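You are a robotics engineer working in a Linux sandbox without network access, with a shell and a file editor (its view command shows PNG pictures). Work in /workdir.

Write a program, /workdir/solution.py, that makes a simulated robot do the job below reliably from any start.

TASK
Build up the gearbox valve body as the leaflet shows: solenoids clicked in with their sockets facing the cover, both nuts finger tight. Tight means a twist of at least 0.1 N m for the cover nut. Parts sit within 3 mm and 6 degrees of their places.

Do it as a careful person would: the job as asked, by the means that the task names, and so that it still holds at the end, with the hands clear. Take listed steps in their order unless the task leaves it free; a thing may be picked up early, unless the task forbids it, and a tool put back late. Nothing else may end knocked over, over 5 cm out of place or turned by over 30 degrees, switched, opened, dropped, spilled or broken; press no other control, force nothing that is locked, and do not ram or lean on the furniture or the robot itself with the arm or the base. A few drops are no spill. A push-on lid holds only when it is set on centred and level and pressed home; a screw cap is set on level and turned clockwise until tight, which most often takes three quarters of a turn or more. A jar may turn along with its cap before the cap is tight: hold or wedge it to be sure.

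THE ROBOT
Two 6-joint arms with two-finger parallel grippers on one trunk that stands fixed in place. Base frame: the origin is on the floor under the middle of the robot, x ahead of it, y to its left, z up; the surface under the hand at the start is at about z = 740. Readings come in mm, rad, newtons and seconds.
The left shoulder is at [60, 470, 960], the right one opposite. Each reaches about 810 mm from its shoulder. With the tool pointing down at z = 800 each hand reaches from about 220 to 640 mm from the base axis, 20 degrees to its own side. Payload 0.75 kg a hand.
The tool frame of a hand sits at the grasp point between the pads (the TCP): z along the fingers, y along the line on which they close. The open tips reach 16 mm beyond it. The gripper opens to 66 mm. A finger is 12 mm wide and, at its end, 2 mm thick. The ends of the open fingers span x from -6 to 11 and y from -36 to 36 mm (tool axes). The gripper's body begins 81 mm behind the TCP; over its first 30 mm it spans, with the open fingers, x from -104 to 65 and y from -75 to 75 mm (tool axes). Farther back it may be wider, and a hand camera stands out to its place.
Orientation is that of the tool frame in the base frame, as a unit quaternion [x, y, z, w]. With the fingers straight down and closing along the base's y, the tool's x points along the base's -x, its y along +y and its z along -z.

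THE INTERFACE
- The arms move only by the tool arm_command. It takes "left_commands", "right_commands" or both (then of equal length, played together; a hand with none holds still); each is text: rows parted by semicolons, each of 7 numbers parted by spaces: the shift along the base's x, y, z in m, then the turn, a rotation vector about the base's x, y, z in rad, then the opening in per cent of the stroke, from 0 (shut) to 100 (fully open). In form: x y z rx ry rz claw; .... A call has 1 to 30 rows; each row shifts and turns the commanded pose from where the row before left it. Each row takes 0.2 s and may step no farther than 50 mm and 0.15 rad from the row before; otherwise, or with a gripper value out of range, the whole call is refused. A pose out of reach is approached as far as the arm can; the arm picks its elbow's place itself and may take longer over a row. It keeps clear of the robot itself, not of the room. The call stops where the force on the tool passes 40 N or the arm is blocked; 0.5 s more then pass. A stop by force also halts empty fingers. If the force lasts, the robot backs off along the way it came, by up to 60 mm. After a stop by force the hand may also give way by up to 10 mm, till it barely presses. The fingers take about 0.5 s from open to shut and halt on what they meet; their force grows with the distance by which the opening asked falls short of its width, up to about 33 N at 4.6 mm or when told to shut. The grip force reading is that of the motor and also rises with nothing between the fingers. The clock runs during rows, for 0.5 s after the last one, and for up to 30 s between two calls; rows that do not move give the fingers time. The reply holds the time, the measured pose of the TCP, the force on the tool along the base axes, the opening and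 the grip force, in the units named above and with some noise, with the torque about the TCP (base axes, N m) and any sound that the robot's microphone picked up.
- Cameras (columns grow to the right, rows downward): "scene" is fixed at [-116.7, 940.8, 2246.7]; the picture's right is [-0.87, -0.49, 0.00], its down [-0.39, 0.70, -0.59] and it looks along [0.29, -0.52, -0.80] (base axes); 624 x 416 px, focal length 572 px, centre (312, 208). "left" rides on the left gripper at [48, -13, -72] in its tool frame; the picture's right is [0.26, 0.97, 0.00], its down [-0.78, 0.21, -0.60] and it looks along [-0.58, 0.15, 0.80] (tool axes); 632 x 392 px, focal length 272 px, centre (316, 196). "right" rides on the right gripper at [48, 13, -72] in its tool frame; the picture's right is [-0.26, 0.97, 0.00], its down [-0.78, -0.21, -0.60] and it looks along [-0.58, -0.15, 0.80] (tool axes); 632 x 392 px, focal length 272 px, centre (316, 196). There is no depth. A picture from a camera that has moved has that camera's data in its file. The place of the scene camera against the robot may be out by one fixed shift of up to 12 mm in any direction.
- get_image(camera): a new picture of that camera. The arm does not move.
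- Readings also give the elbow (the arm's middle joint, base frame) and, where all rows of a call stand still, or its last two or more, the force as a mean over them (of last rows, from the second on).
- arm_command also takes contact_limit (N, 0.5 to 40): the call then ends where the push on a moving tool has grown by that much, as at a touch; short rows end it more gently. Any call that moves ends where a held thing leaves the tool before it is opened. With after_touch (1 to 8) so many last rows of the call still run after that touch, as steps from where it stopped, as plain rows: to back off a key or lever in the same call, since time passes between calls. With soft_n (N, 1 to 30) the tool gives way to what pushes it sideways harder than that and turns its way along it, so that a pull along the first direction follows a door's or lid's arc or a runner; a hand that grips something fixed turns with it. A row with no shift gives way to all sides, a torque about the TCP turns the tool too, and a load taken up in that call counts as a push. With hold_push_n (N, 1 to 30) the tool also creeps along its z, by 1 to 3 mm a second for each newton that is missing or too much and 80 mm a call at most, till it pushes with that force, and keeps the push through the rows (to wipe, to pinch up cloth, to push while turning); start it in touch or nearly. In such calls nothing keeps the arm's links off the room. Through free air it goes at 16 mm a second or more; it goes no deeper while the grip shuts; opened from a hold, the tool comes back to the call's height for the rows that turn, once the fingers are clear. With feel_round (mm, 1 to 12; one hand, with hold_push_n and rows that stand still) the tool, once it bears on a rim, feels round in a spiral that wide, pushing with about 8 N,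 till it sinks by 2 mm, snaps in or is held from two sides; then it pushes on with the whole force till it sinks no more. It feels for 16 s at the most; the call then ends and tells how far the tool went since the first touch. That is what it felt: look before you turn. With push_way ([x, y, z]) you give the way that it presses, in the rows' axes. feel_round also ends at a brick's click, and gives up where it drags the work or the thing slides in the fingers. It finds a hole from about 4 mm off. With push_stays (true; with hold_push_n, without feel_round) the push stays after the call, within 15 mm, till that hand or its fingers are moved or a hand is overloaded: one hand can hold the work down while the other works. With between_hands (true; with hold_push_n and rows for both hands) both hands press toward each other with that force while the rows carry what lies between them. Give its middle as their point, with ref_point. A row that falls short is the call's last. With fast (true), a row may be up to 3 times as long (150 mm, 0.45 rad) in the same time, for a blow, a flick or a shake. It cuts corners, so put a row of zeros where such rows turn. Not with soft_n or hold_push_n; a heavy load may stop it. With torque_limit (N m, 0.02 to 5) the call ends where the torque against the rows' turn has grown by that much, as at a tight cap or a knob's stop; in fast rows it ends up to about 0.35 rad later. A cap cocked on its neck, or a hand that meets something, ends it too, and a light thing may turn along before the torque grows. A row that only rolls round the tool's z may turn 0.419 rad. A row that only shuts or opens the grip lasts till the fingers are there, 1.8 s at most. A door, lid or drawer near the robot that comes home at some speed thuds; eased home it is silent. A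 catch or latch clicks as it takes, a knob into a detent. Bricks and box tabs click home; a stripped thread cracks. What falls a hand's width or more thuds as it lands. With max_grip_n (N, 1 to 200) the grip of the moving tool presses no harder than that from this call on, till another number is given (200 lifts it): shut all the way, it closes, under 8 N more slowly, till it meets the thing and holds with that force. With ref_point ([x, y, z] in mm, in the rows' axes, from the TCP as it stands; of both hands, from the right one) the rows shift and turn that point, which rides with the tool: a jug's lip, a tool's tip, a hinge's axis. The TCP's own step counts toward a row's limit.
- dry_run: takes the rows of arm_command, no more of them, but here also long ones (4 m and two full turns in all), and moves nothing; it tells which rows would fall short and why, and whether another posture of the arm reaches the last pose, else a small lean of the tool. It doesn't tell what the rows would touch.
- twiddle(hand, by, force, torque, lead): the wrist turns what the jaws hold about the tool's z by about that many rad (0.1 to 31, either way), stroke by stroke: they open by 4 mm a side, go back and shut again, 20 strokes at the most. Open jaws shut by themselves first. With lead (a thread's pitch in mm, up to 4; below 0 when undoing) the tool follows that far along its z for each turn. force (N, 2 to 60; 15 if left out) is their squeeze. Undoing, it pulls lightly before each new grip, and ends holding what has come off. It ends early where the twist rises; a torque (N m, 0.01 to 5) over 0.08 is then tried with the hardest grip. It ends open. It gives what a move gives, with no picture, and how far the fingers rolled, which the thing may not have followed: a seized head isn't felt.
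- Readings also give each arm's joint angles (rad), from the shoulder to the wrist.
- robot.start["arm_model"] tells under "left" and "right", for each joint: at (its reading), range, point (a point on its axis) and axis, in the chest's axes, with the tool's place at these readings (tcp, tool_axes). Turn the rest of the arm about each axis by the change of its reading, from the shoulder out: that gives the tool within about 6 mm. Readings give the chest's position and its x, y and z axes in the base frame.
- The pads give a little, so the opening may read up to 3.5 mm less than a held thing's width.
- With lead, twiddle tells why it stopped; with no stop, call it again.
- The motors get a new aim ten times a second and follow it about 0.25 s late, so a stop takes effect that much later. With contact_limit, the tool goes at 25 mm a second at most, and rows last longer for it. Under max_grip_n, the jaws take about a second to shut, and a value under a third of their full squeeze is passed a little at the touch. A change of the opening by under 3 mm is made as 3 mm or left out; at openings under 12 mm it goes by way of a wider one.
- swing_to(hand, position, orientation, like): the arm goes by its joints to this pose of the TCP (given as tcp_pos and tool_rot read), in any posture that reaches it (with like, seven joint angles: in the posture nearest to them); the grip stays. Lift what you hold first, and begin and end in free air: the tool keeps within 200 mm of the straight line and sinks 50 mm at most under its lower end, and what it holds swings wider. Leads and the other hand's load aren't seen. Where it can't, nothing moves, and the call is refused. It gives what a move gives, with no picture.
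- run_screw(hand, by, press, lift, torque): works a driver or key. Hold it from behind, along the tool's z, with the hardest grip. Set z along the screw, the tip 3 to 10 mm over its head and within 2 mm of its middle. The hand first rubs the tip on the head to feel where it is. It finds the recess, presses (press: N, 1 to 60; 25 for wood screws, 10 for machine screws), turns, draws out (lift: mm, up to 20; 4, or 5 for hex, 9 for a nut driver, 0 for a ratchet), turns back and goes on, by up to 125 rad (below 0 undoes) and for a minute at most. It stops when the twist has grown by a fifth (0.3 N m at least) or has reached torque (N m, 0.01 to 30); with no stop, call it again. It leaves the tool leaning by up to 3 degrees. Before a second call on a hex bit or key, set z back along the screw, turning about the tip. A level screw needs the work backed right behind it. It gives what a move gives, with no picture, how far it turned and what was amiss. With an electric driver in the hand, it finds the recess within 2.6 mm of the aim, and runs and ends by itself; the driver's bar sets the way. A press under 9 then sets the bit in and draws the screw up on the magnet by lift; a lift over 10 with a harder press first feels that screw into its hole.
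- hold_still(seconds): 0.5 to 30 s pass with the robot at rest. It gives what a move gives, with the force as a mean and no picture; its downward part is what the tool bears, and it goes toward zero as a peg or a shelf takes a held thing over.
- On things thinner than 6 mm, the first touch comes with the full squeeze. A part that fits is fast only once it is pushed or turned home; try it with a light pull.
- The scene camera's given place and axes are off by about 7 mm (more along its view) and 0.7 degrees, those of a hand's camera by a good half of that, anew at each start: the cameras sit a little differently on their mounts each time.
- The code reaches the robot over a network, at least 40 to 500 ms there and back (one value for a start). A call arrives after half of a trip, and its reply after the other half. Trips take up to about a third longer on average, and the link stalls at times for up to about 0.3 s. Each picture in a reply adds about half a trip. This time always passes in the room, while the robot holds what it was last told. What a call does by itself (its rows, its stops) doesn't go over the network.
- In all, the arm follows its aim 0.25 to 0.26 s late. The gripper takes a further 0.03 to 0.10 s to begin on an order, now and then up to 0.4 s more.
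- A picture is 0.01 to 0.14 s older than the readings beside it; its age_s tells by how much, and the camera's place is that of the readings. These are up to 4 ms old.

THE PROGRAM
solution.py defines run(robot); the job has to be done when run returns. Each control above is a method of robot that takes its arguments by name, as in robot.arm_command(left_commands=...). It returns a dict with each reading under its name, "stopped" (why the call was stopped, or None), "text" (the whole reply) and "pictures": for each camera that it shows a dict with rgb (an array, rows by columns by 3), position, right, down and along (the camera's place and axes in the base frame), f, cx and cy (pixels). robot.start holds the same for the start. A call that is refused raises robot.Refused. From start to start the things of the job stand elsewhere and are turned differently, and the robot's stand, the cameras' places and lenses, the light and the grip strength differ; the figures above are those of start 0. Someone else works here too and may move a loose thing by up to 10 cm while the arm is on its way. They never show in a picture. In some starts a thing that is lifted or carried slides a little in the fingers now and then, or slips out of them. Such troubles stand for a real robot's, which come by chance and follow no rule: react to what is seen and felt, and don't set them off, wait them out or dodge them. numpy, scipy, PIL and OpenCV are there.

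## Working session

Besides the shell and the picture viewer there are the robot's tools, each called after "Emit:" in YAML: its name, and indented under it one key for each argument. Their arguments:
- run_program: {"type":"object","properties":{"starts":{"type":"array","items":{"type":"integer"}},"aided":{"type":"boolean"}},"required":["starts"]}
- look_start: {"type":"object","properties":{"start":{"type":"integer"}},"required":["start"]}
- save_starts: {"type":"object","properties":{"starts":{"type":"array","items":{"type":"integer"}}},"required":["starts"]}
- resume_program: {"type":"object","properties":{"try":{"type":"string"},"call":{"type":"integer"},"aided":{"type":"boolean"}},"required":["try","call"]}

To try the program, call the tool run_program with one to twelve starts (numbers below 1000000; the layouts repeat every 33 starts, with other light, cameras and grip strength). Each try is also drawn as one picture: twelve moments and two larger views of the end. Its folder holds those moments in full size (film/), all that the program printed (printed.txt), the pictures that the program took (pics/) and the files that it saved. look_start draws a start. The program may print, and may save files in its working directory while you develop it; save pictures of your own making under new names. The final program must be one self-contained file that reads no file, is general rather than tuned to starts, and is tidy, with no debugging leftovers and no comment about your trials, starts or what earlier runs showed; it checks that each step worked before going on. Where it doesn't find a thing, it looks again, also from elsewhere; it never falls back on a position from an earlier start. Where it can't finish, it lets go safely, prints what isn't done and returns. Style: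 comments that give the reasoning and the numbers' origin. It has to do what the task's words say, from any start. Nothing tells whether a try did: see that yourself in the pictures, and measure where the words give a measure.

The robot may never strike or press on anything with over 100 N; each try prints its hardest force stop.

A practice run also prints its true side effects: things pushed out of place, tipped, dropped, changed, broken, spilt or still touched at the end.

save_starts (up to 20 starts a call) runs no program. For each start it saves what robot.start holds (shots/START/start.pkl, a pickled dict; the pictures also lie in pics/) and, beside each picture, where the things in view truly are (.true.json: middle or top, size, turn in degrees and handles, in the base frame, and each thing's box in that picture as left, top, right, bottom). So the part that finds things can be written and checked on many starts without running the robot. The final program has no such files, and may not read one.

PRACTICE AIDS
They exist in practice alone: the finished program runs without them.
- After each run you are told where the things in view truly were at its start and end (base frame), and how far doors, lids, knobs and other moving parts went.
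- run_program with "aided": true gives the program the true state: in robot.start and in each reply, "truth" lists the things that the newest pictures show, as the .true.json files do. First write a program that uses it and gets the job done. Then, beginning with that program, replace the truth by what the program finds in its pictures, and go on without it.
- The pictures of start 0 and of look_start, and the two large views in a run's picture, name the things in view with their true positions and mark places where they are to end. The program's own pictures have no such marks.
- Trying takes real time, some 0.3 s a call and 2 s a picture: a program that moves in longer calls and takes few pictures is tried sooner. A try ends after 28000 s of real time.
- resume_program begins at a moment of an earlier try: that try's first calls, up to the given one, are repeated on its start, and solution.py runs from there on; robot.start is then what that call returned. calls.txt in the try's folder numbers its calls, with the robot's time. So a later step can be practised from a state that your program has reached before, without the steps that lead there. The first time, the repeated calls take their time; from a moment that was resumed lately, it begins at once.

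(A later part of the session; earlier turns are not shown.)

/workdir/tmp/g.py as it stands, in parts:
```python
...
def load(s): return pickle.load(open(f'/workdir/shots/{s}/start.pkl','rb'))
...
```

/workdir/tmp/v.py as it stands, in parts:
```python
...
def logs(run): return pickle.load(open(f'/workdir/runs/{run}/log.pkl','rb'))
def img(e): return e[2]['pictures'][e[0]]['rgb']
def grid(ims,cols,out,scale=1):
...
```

```bash
cd /workdir; ls; ls tmp runs; cat tmp/kin.py; cat tmp/g.py; cat tmp/v.py
```

```text
pics
runs
shots
solution.py
start0
tmp
runs:
004_start0
005_start0
006_start0
007_start0
007_start14
007_start18
007_start7

tmp:
V.pkl
V2.pkl
V3.pkl
V4.pkl
V5.pkl
a.png
an1.py
an2.py
an3.py
an4.py
an5.py
an6.py
b.png
ba.py
ba2.py
det.py
ex.py
ex2.py
g.py
kin.py
m.py
v.py
vis.py
import numpy as np
from scipy.spatial.transform import Rotation as Rot
def rz(a): c,s=np.cos(a),np.sin(a); return np.array([[c,-s,0],[s,c,0],[0,0,1.]])
def ry(a): c,s=np.cos(a),np.sin(a); return np.array([[c,0,s],[0,1,0],[-s,0,c]])
def rx(a): c,s=np.cos(a),np.sin(a); return np.array([[1,0,0],[0,c,-s],[0,s,c]])
U,UA,F,HAND=305.85,0.19595,300.,199.7
SG={'left':-1,'right':1}
def fk(h,q,jac=False):
    s=SG[h]; S=np.array([60,-470.*s,960]); R0=rz(s*q[0])
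    E=S+R0@ry(q[1]+UA)[:,2]*U; R2=R0@ry(q[1]+q[2]); W=E+R2[:,2]*F
    R3=R2@rz(s*q[3]); R=R3@ry(q[4])@rz(s*q[5]); p=W+R[:,2]*HAND
    if not jac: return p,R
    ax=np.array([[0,0,s],R0[:,1],R0[:,1],s*R2[:,2],R3[:,1],s*R[:,2]]); pt=np.array([S,S,E,W,W,W])
    return p,R,np.hstack([np.cross(ax,p-pt),ax]).T
def ik(h,p,R,near=None):
    s=SG[h]; S=np.array([60,-470.*s,960]); w=p-R[:,2]*HAND-S
    az=np.arctan2(w[1],w[0]); r=np.hypot(w[0],w[1]); d=np.linalg.norm(w)
    c=(d*d-U*U-F*F)/(2*U*F)
    if abs(c)>1: return None
    e=np.arccos(c); a=np.arctan2(r,w[2])-np.arctan2(F*np.sin(e),U+F*np.cos(e))
    M=(rz(az)@ry(a+e)).T@R
    sols=[]
    for g in (1,-1):
        q4=g*np.arccos(np.clip(M[2,2],-1,1)); q3=np.arctan2(g*M[1,2],g*M[0,2]); q5=np.arctan2(g*M[2,1],-g*M[2,0])
        sols.append(np.array([s*az,a-UA,e+UA,s*q3,q4,s*q5]))
    if near is None: return sols[0]
    return min(sols,key=lambda q:np.abs(q-near).sum())
def q6(r,h): return np.array(r[h+'_joint angles'])[[0,1,3,4,5,6]]
import numpy as np, pickle, json
def load(s): return pickle.load(open(f'/workdir/shots/{s}/start.pkl','rb'))
def ray(p,u,v):
    d=np.array(p['along'])+np.array(p['right'])*(u-p['cx'])/p['f']+np.array(p['down'])*(v-p['cy'])/p['f']
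    return d/np.linalg.norm(d)
def hit(p,u,v,z):
    d=ray(p,u,v); o=np.array(p['position']); return o+d*(z-o[2])/d[2]
def proj(p,X):
    d=np.asarray(X,float)-np.array(p['position'])
    return np.stack([p['cx']+p['f']*(d@np.array(p['right']))/(d@np.array(p['along'])),p['cy']+p['f']*(d@np.array(p['down']))/(d@np.array(p['along']))],-1)
def truth(s):
    th={}
    for c in ('scene','left','right'):
        for t in json.load(open(f'/workdir/shots/{s}/pics/000_{c}.true.json'))['things']:
            th[(t['name'],tuple(t['centre']))]=t
    return list(th.values())
import sys,pickle,cv2,numpy as np
def logs(run): return pickle.load(open(f'/workdir/runs/{run}/log.pkl','rb'))
def img(e): return e[2]['pictures'][e[0]]['rgb']
def grid(ims,cols,out,scale=1):
    h=max(i.shape[0] for i in ims); w=max(i.shape[1] for i in ims)
    rows=(len(ims)+cols-1)//cols
    M=np.zeros((rows*h,cols*w,3),np.uint8)
    for k,i in enumerate(ims):
        M[(k//cols)*h:(k//cols)*h+i.shape[0],(k%cols)*w:(k%cols)*w+i.shape[1]]=i
    if scale!=1: M=cv2.resize(M,None,fx=scale,fy=scale,interpolation=cv2.INTER_CUBIC if scale>1 else cv2.INTER_AREA)
    cv2.imwrite(out,M[...,::-1])
```

```bash
cd /workdir; cat tmp/ex2.py; cat tmp/det.py; cat tmp/vis.py; cat tmp/an6.py
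```

```text
import numpy as np
from scipy.spatial.transform import Rotation as Rot
def rz(a): c,s=np.cos(a),np.sin(a); return np.array([[c,-s,0],[s,c,0],[0,0,1.]])
def ry(a): c,s=np.cos(a),np.sin(a); return np.array([[c,0,s],[0,1,0],[-s,0,c]])
def rx(a): c,s=np.cos(a),np.sin(a); return np.array([[1,0,0],[0,c,-s],[0,s,c]])
U,UA,F,HAND=305.85,0.19595,300.,199.7
SG={'left':-1,'right':1}
def fk(h,q,jac=False):
    s=SG[h]; S=np.array([60,-470.*s,960]); R0=rz(s*q[0])
    E=S+R0@ry(q[1]+UA)[:,2]*U; R2=R0@ry(q[1]+q[2]); W=E+R2[:,2]*F
    R3=R2@rz(s*q[3]); R=R3@ry(q[4])@rz(s*q[5]); p=W+R[:,2]*HAND
    if not jac: return p,R
    ax=np.array([[0,0,s],R0[:,1],R0[:,1],s*R2[:,2],R3[:,1],s*R[:,2]]); pt=np.array([S,S,E,W,W,W])
    return p,R,np.hstack([np.cross(ax,p-pt),ax]).T
def ik(h,p,R,near=None):
    s=SG[h]; S=np.array([60,-470.*s,960]); w=p-R[:,2]*HAND-S
    az=np.arctan2(w[1],w[0]); r=np.hypot(w[0],w[1]); d=np.linalg.norm(w)
    c=(d*d-U*U-F*F)/(2*U*F)
    if abs(c)>1: return None
    e=np.arccos(c); a=np.arctan2(r,w[2])-np.arctan2(F*np.sin(e),U+F*np.cos(e))
    M=(rz(az)@ry(a+e)).T@R
    sols=[]
    for g in (1,-1):
        q4=g*np.arccos(np.clip(M[2,2],-1,1)); q3=np.arctan2(g*M[1,2],g*M[0,2]); q5=np.arctan2(g*M[2,1],-g*M[2,0])
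        sols.append(np.array([s*az,a-UA,e+UA,s*q3,q4,s*q5]))
    if near is None: return sols[0]
    return min(sols,key=lambda q:np.abs(q-near).sum())
def q6(r,h): return np.array(r[h+'_joint angles'])[[0,1,3,4,5,6]]
import pickle,cv2
np.set_printoptions(suppress=True,linewidth=200,precision=3)
DOWN=np.diag([-1.,1.,-1.])
SH={'left':np.array([60,470,960.]),'right':np.array([60,-470,960.])}
def tool(az,tilt,roll=0): return rz(np.radians(az))@ry(-np.radians(tilt))@DOWN@rz(np.radians(roll))
def azim(h,p): return np.degrees(np.arctan2(p[1]-SH[h][1],p[0]-SH[h][0]))
class A:
    def __init__(s,robot):
        s.r=robot; s.last=robot.start; s.log=[]; s.o={'left':100,'right':100}
        s.qc={h:q6(s.last,h) for h in s.o}
    def goq(s,h,q,o=None,still=2,**k):
        if o is None: o=s.o[h]
        s.o[h]=o; q0=s.qc[h]
        for n in range(1,200):
            P=[fk(h,q0+(q-q0)*i/n) for i in range(n+1)]
            rows=[np.r_[(b[0]-a[0])/1000,Rot.from_matrix(b[1]@a[1].T).as_rotvec()] for a,b in zip(P,P[1:])]
            if max(max(np.linalg.norm(r[:3])/.048,np.linalg.norm(r[3:])/.145) for r in rows)<1: break
        rows=[' '.join('%.6f'%v for v in [*r,o]) for r in rows+[np.zeros(6)]*still]
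        for i in range(0,len(rows),30):
            s.last=s.r.arm_command(**{h+'_commands':';'.join(rows[i:i+30])},**k)
            x=[l for l in s.last['text'].split('\n') if not l.startswith(('t:','left_','right_','chest','left joints','right joints'))]
            if x: print('NOTE',x)
        s.qc[h]=q
        s.log.append(('move',h,s.last,q.copy()))
    def move(s,h,p,R,**k):
        q=ik(h,np.array(p,float),R); s.goq(h,q,**k)
    def pic(s,c,tag=''):
        r=s.r.get_image(camera=c); s.log.append((c,tag,r,{k:v for k,v in s.last.items() if k!='pictures'})); return r['pictures'][c]
    def save(s): pickle.dump((s.log),open('log.pkl','wb'))
import numpy as np, cv2
from g import *
HOLES=np.array([[49.5,105-42*i,8.3] for i in range(6)]+[[-34.7,75-40*i,16] for i in range(3)]+[[0,-80,7.2],[0,-115,7.2],[-49.7,-76,5.9],[-49.7,-120,5.9]])
def rect(p,z,x0,x1,y0,y1,s):
    xs=np.arange(x0,x1,1/s); ys=np.arange(y0,y1,1/s)
    X,Y=np.meshgrid(xs,ys,indexing='ij')
    uv=proj(p,np.stack([X,Y,np.full_like(X,z)],-1)).astype(np.float32)-.5
    return cv2.remap(p['rgb'],uv[...,0],uv[...,1],cv2.INTER_LINEAR)
def find_body(p):
    x0,y0,s=250,-350,.5
    im=rect(p,790,x0,750,y0,450,s)[...,2].astype(np.float32); im=np.log(im+25)
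    best=None
    for yaw in np.radians(np.arange(-20,21,2.)):
        c,sn=np.cos(yaw),np.sin(yaw); g=np.arange(-160,160.1,1/s); X,Y=np.meshgrid(g[30:-30],g,indexing='ij'); x=c*X+sn*Y; y=-sn*X+c*Y
        d=np.hypot(x[...,None]-HOLES[:,0],y[...,None]-HOLES[:,1])
        K=((d>HOLES[:,2]+2)&(d<HOLES[:,2]+8)).astype(np.float32); K/=K.sum((0,1)); K2=(d<HOLES[:,2]).astype(np.float32); K2/=K2.sum((0,1))
        r=cv2.filter2D(im,-1,(K-K2).sum(2)/13); i=np.unravel_index(r.argmax(),r.shape)
        if best is None or r[i]>best[0]: best=(r[i],x0+i[0]/s,y0+i[1]/s,np.degrees(yaw))
    return best
if __name__=='__main__':
    for s in range(33):
        d=load(s); print(s,*[np.round(find_body(d['pictures'][c]),2).tolist() for c in ('scene','left','right')])
import numpy as np, cv2
from kin import *
def rv(w): return cv2.Rodrigues(np.asarray(w,float))[0]
def logr(R): return Rot.from_matrix(R).as_rotvec()
TH=dict(x0=-70,x1=75,hy=135.,sy0=105,sp=42,sx=49.7,sr=8.6,by0=75,bp=40,bx=-34.7,br=16.3,cy0=-80,cp=35,cx=0,cr=7.5,py0=-76,pp=44,px=-49.7,pr=6.2,goff=18,gm0=20,gm1=13,gm2=6,gy=105,gw=1.2)
def model(t=TH):
    P=[];N=[];K=[]
    def circ(x,y,r,n):
        a=np.arange(n)*2*np.pi/n; d=np.stack([np.cos(a),np.sin(a),0*a],1)
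        P.append(d*r+[x,y,0]);N.append(d);K.append(np.ones(n))
    def line(a,b,n,k,w=0):
        a=np.array([*a,0.]);b=np.array([*b,0.]);s=(np.arange(n)+.5)/n
        d=(b-a)/np.linalg.norm(b-a); m=np.array([-d[1],d[0],0])
        for g in ((1,-1) if w else (1,)):
            P.append(a+np.outer(s,b-a)+g*w*m); N.append(np.tile(g*m,(n,1)));K.append(np.full(n,k))
    for i in range(6): circ(t['sx'],t['sy0']-i*t['sp'],t['sr'],20)
    for i in range(3): circ(t['bx'],t['by0']-i*t['bp'],t['br'],32)
    for i in range(2): circ(t['cx'],t['cy0']-i*t['cp'],t['cr'],20); circ(t['px'],t['py0']-i*t['pp'],t['pr'],16)
    x0,x1,hy=t['x0'],t['x1'],t['hy']
    line((x1,-hy+12),(x1,hy-12),40,2);line((x0,hy-12),(x0,-hy+12),40,2);line((x1-12,hy),(x0+12,hy),24,2);line((x0+12,-hy),(x1-12,-hy),24,2)
    for i in range(5):
        y=t['gy']-i*t['sp']; m=t['gm%d'%(i%3)]; w=t['gw']
        line((29,y),(m+3,y),[2,4,6][i%3],0,w); line((m,y+3),(m,y+t['goff']-3),5,0,w); line((m-3,y+t['goff']),(-2,y+t['goff']),[6,4,2][i%3],0,w)
    return np.vstack(P),np.vstack(N),np.concatenate(K)
def pr(R,p,f,X):
    d=(X-p)@R; z=np.maximum(d[...,2:],1); return d[...,:2]/z*f+[315.5,195.5]
def normals(R,p,f,P,N):
    uv=pr(R,p,f,P); t=pr(R,p,f,P+np.cross(N,[0,0,1])*.1)-uv; t/=np.linalg.norm(t,axis=1,keepdims=True)+1e-9
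    n=np.stack([-t[:,1],t[:,0]],1); sc=((pr(R,p,f,P+N*.1)-uv)*n).sum(1)*10; return uv,n*np.sign(sc)[:,None],abs(sc)
def samp(I,pts): return cv2.remap(I,pts[...,0].astype(np.float32),pts[...,1].astype(np.float32),cv2.INTER_LINEAR,borderValue=np.nan)
def measure(I,R,p,f,M,rng):
    P,N,K=M; uv,n,sc=normals(R,p,f,P,N); t=n[:,::-1]*[1,-1]
    s=np.arange(-rng-3,rng+3.01,.5); pts=uv[:,None]+n[:,None]*s[None,:,None]
    prof=sum(samp(I,pts+t[:,None]*o) for o in (-1,0,1))/3
    g=np.zeros_like(prof); g[:,2:-2]=(prof[:,4:]-prof[:,:-4]+prof[:,3:-1]-prof[:,1:-3])/3; g=np.nan_to_num(g)
    pk=np.zeros_like(g); pk[:,1:-1]=np.where((g[:,1:-1]>=g[:,2:])&(g[:,1:-1]>=g[:,:-2]),g[:,1:-1],0); pk[:,abs(s)>rng]=0
    j=np.clip((pk*np.exp(-.5*(s/rng)**2)).argmax(1),1,len(s)-2); i=np.arange(len(P))
    a,b,c=g[i,j-1],pk[i,j],g[i,j+1]; off=s[j]+.5*np.clip(.5*(a-c)/(a-2*b+c-1e-9),-1,1)
    br=prof[i,np.clip(j+6,0,len(s)-1)]
    v=p-P; v/=np.linalg.norm(v,axis=1,keepdims=True)
    ok=(b>.04*br+2)&(sc>.5)&((K!=1)|((v*N).sum(1)>-.1))&(((P-p)@R)[:,2]>20)
    if ok.sum()>5: ok&=br>.7*np.nanpercentile(br[ok],70)
    return uv+n*off[:,None],n,ok
def solve(R,p,f,P,q,n,c,it=4):
    for _ in range(it):
        d=(P-p)@R; r=((d[:,:2]/d[:,2:]*f+[315.5,195.5]-q)*n).sum(1)
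        g=np.c_[n,-(n*d[:,:2]).sum(1)/d[:,2]]*(f/d[:,2:]); g=g@R.T
        J=np.c_[np.cross(g,P-p),-g]; w=1/(1+(r/c)**2)
        x=-np.linalg.solve((J*w[:,None]).T@J+np.diag([30]*3+[1e-3]*3),(J*w[:,None]).T@r); R=rv(x[:3])@R; p=p+x[3:]
    return R,p,r
def fit(I,R,p,f,M,rs=(12,8,5,3,2)):
    for rng in rs:
        q,n,ok=measure(I,R,p,f,M,rng)
        if ok.sum()<12: return R,p,q,n,ok,np.ones(1)*9
        R,p,r=solve(R,p,f,M[0][ok],q[ok],n[ok],rng/5)
    return R,p,q,n,ok,r
def lock(I,R,p,f,M,span=44):
    L=cv2.GaussianBlur(np.log(I+20),(0,0),2.); G=np.stack([cv2.Sobel(L,-1,1,0),cv2.Sobel(L,-1,0,1)],-1)/8
    G/=np.linalg.norm(G,axis=2,keepdims=True)+.02; G=np.pad(G,((100,100),(100,100),(0,0)))
    P,N,K=M; P,N=P[K>0],N[K>0]; d=np.arange(-span,span+1,3); C=[]
    for roll in np.radians(np.arange(-7.5,7.6,2.5)):
        R1=R@rz(roll); uv,n,sc=normals(R1,p,f,P,N); k=(abs(uv-[316,196])<[350,230]).all(1); u=np.round(uv[k]).astype(int)+100
        S=(G[u[:,1,None,None]+d[:,None],u[:,0,None,None]+d[None,:]]*n[k][:,None,None]).sum((0,3))
        for i,j in np.argwhere((S==cv2.dilate(S,np.ones((5,5))))): C.append((S[i,j],R1@rv([d[i]/f*.9,-d[j]/f*.9,0])))
    best=None
    for _,R1 in sorted(C,key=lambda c:-c[0])[:8]:
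        o=fit(I,R1,p,f,M); sc=(abs(o[5])<.7).sum()
        if best is None or sc>best[0]: best=(sc,)+o
    return best
def camof(pic): return Rot.from_matrix(np.stack([pic['right'],pic['down'],pic['along']],1)).as_matrix(),np.array(pic['position'],float)
from vis import *; from v import *
from scipy.optimize import least_squares
np.set_printoptions(suppress=True,linewidth=200,precision=2)
V,th=pickle.load(open('V5.pkl','rb'))
def grav(h,q):
    p,R,J=fk(h,q,True); ax=J[3:].T; S=np.array([60,-470.*SG[h],960]); R0=rz(SG[h]*q[0]); E=S+R0@ry(q[1]+UA)[:,2]*U; W=p-R[:,2]*HAND
    pts=[S,S,E,W,W,W]; ms=[((S+E)/2,.8,1),((E+W)/2,.7,2),(W+R[:,2]*90,1.,5)]
    return np.array([sum(ax[j]@np.cross(c-pts[j],[0,0,-9.8*m])/1000 for c,m,k in ms if k>=j) for j in range(6)])
for s in (0,7,14,18):
  for h in ('left','right'):
    W=[v for v in V if v['s']==s and v['h']==h and v['sc']>180]
    for v in W:
        v['g']=grav(h,v['q']); p,R=fk(h,v['q']); v['mR']=R.T@v['R0']; v['mp']=R.T@(v['p0']-p)
    mR=Rot.from_matrix([v['mR'] for v in W]).mean().as_matrix(); mp=np.mean([v['mp'] for v in W],0)
    for mode in (0,1,2):
        def res(x):
            o=[]
            for v in W:
                q=ik(h,v['p0']-v['R0']@mR.T@mp,v['R0']@mR.T,v['q'])
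                p,R=fk(h,q+x[:6]*.01+(x[16:22]*.01*v['g'] if mode else 0)); Rc=R@rv(x[6:9]*.01)@mR; pc=p+R@(mp+x[9:12])
                Rb=rz(x[15]*.01)@(rv([x[22]*.01,x[23]*.01,0]) if mode==2 else np.eye(3)); pv=Rb@v['p']+v['pb']+x[12:15]; Rv=Rb@v['R']
                tip=np.array([0,0,130.])
                o.append(np.r_[pv+Rv@tip-pc-Rc@tip,np.degrees(logr(Rv@Rc.T))])
            return np.array(o)
        pri=np.r_[[5]*6,[.5]*3,[4]*3,[50,50,10,5],[3]*6,3,3]
        x=least_squares(lambda x:np.r_[(res(x)/[.5,.5,.5,.15,.15,.15]).ravel(),x/pri],np.zeros(24),loss='soft_l1').x
        print(s,h,len(W),'off',x[:6].round(1),'cR',x[6:9].round(1),'cp',x[9:12].round(1),'body',(x[12:15]+W[0]['pb']).round(1),x[[15,22,23]].round(1),'g',x[16:22].round(2),'res',res(x).std(0))
print(mR.round(4).tolist(),mp)
```

```bash
cd /workdir; ls start0/pics shots/0 shots/0/pics; cat shots/0/pics/000_scene.true.json | head -c 3000; echo; python3 -c "
import pickle
V,th=pickle.load(open('tmp/V5.pkl','rb')); print(th)
d=pickle.load(open('shots/0/start.pkl','rb')); print(d.keys()); print(d['text'])"; ls runs/005_start0/pics | head -50
```

```text
shots/0:
pics
start.pkl

shots/0/pics:
000_left.json
000_left.png
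000_left.true.json
000_right.json
000_right.png
000_right.true.json
000_scene.json
000_scene.png
000_scene.true.json

start0/pics:
000_left.json
000_left.png
000_right.json
000_right.png
000_scene.json
000_scene.png
{"time_s": 0.0, "things": [{"name": "accumulator piston", "centre": [607.0, -87.0, 752.0], "size": [30.0, 30.0, 24.0], "yaw": -97.0, "tilt": 0, "foot_top_z": [740.0, 764.0], "box": [272, 178, 281, 189]}, {"name": "coil spring", "centre": [381.0, -180.0, 762.0], "size": [18.0, 18.0, 32.0], "yaw": -59.0, "tilt": 0, "foot_top_z": [746.0, 778.0], "box": [346, 183, 351, 191]}, {"name": "accumulator piston", "centre": [589.0, -137.0, 752.0], "size": [30.0, 30.0, 24.0], "yaw": -99.0, "tilt": 0, "foot_top_z": [740.0, 764.0]}, {"name": "coil spring", "centre": [408.0, -223.0, 762.0], "size": [18.0, 18.0, 32.0], "yaw": -59.0, "tilt": 0, "foot_top_z": [746.0, 778.0], "box": [345, 172, 350, 180]}, {"name": "accumulator piston", "centre": [580.0, -229.0, 752.0], "size": [30.0, 30.0, 24.0], "yaw": -61.0, "tilt": 0, "foot_top_z": [740.0, 764.0], "box": [300, 154, 309, 165]}, {"name": "coil spring", "centre": [355.0, -137.0, 762.0], "size": [18.0, 18.0, 32.0], "yaw": -59.0, "tilt": 0, "foot_top_z": [746.0, 778.0], "box": [347, 195, 352, 203]}, {"name": "oil screen", "centre": [305.0, -151.0, 766.0], "size": [14.0, 14.0, 40.0], "yaw": -59.0, "tilt": 0, "foot_top_z": [746.0, 786.0], "box": [363, 197, 368, 206]}, {"name": "oil screen", "centre": [326.0, -185.0, 766.0], "size": [14.0, 14.0, 40.0], "yaw": -59.0, "tilt": 0, "foot_top_z": [746.0, 786.0], "box": [362, 188, 367, 196]}, {"name": "feed pipe", "centre": [361.0, -242.0, 772.0], "size": [54.0, 10.0, 53.0], "yaw": -59.0, "tilt": 0, "foot_top_z": [746.0, 799.0], "box": [360, 167, 365, 186]}, {"name": "accumulator cover", "centre":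 [609.0, 335.0, 755.0], "size": [180.0, 44.0, 30.0], "yaw": -104.0, "tilt": 0, "foot_top_z": [740.0, 770.0], "box": [173, 252, 228, 302]}, {"name": "shift solenoid", "centre": [415.0, 468.0, 781.0], "size": [28.0, 37.0, 66.0], "yaw": -59.0, "tilt": 0, "foot_top_z": [748.0, 814.0], "box": [220, 328, 234, 344]}, {"name": "shift solenoid", "centre": [442.0, 425.0, 781.0], "size": [28.0, 37.0, 66.0], "yaw": -59.0, "tilt": 0, "foot_top_z": [748.0, 814.0], "box": [221, 312, 235, 327]}, {"name": "shift solenoid", "centre": [468.0, 383.0, 781.0], "size": [28.0, 37.0, 66.0], "yaw": -59.0, "tilt": 0, "foot_top_z": [748.0, 814.0], "box": [222, 295, 236, 311]}, {"name": "shift solenoid", "centre": [361.0, 435.0, 781.0], "size": [28.0, 37.0, 66.0], "yaw": -59.0, "tilt": 0, "foot_top_z": [748.0, 814.0], "box": [244, 328, 258, 343]}, {"name": "shift solenoid", "centre": [387.0, 392.0, 781.0], "size": [28.0, 37.0, 66.0], "yaw": -59.0, "tilt": 0, "foot_top_z": [748.0, 814.0], "box": [245, 311, 259, 327]}, {"name": "shift solenoid", "centre": [413.0, 349.0, 781.0], "size": [28.0, 37.0, 66.0], "yaw": -59.0, "tilt": 0, "foot_top_z": [748.0, 814.0], "box": [245, 295, 259, 311]}]}
{'x0': np.float64(-69.30924974487102), 'x1': np.float64(74.80485865127856), 'hy': np.float64(135.18540114972447), 'sy0': np.float64(105.0718985863476), 'sp': 42, 'sx': np.float64(49.85608025506934), 'sr': np.float64(8.949515487513828), 'by0': np.float64(75.1897647297297), 'bp': np.float64(40.03799300451271), 'bx': np.float64(-34.16355771169507), 'br': np.float64(16.040391960241394), 'cy0': np.float64(-79.99232403366884), 'cp': np.float64(35.060934553463326), 'cx': np.float64(0.8316139201642858), 'cr': np.float64(8.054722399664817), 'py0': np.float64(-75.9931407321135), 'pp': np.float64(44.094599396546876), 'px': np.float64(-49.164897539857535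), 'pr': np.float64(6.122710056097637), 'goff': np.float64(17.972950400644812), 'gm0': 20, 'gm1': np.float64(13.00216688827575), 'gm2': np.float64(5.976661151569688), 'gy': 105, 'gw': np.float64(1.388963641341661)}
dict_keys(['stopped', 'text', 't', 'left_tcp_pos', 'left_tool_rot', 'left_wrist_force', 'left_moment', 'left_opening', 'left_gripper_force', 'left_joint angles', 'left_elbow', 'right_tcp_pos', 'right_tool_rot', 'right_wrist_force', 'right_moment', 'right_opening', 'right_gripper_force', 'right_joint angles', 'right_elbow', 'chest position', 'chest axes', 'pictures', 'arm_model'])
t: 0.0
left_tcp_pos: [332.8, 117.7, 1009.8]
left_tool_rot: [0.002, 1.0, 0.006, -0.004]
left_wrist_force: [-0.2, -0.3, -0.6]
left_moment: [0.01, 0.0, -0.01]
left_opening: 66.0
left_gripper_force: 0.1
left_joint angles: [0.913, 0.314, 0.0, 1.314, 0.0, 1.529, 0.908]
left_elbow: [150.9, 351.9, 1226.9]
right_tcp_pos: [308.0, -173.1, 1094.1]
right_tool_rot: [-0.003, 1.0, -0.007, -0.004]
right_wrist_force: [-0.5, -0.2, -0.8]
right_moment: [0.01, 0.02, 0.02]
right_opening: 66.0
right_gripper_force: 0.0
right_joint angles: [0.874, 0.113, 0.0, 1.316, -0.002, 1.728, 0.869]
right_elbow: [120.0, -398.8, 1251.0]
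chest position: [0.0, -0.0, 960.0]
chest axes: [[1.0, 0.0004, 0.0], [-0.0004, 1.0, 0.0], [0.0, 0.0, 1.0]]
000_left.json
000_left.png
000_right.json
000_right.png
000_scene.json
000_scene.png
005_left.json
005_left.png
007_left.json
007_left.png
009_left.json
009_left.png
013_left.json
013_left.png
015_left.json
015_left.png
018_left.json
018_left.png
020_left.json
020_left.png
022_left.json
022_left.png
025_left.json
025_left.png
027_left.json
027_left.png
029_left.json
029_left.png
032_left.json
032_left.png
034_left.json
034_left.png
039_right.json
039_right.png
042_right.json
042_right.png
044_right.json
044_right.png
046_right.json
046_right.png
050_right.json
050_right.png
052_right.json
052_right.png
055_right.json
055_right.png
057_right.json
057_right.png
059_right.json
059_right.png
```

View /workdir/start0/pics/000_scene.png

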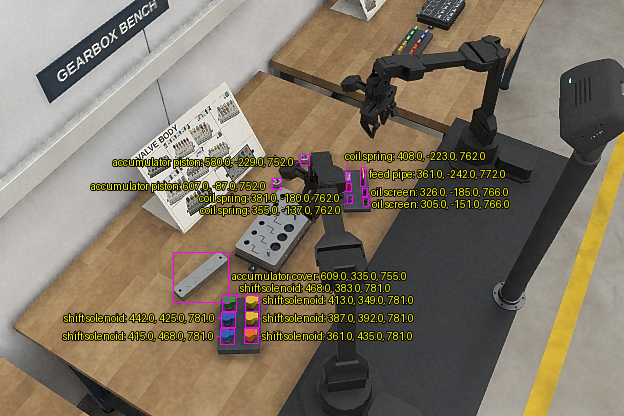

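```bash
cd /workdir/tmp; python3 -c "
from v import *
L=[e for e in logs('005_start0') if e[0] in ('left','right')]
print([(i,e[0],e[1]) for i,e in enumerate(L)])
grid([img(e) for e in L[:6]],2,'a.png')
grid([img(e) for e in L[6:13]],2,'b.png')
grid([img(e) for e in L[13:]],2,'c.png')
"
```

```text
[(0, 'left', 'leaf'), (1, 'left', 'leaf'), (2, 'left', 'leaf'), (3, 'left', 'b'), (4, 'left', 'b'), (5, 'left', 'b'), (6, 'left', 'b'), (7, 'left', 'b'), (8, 'left', 'b'), (9, 'left', 'b'), (10, 'left', 'b'), (11, 'left', 'b'), (12, 'left', 'b'), (13, 'right', 'leaf'), (14, 'right', 'leaf'), (15, 'right', 'leaf'), (16, 'right', 'leaf'), (17, 'right', 'b'), (18, 'right', 'b'), (19, 'right', 'b'), (20, 'right', 'b'), (21, 'right', 'b'), (22, 'right', 'b'), (23, 'right', 'b')]
```

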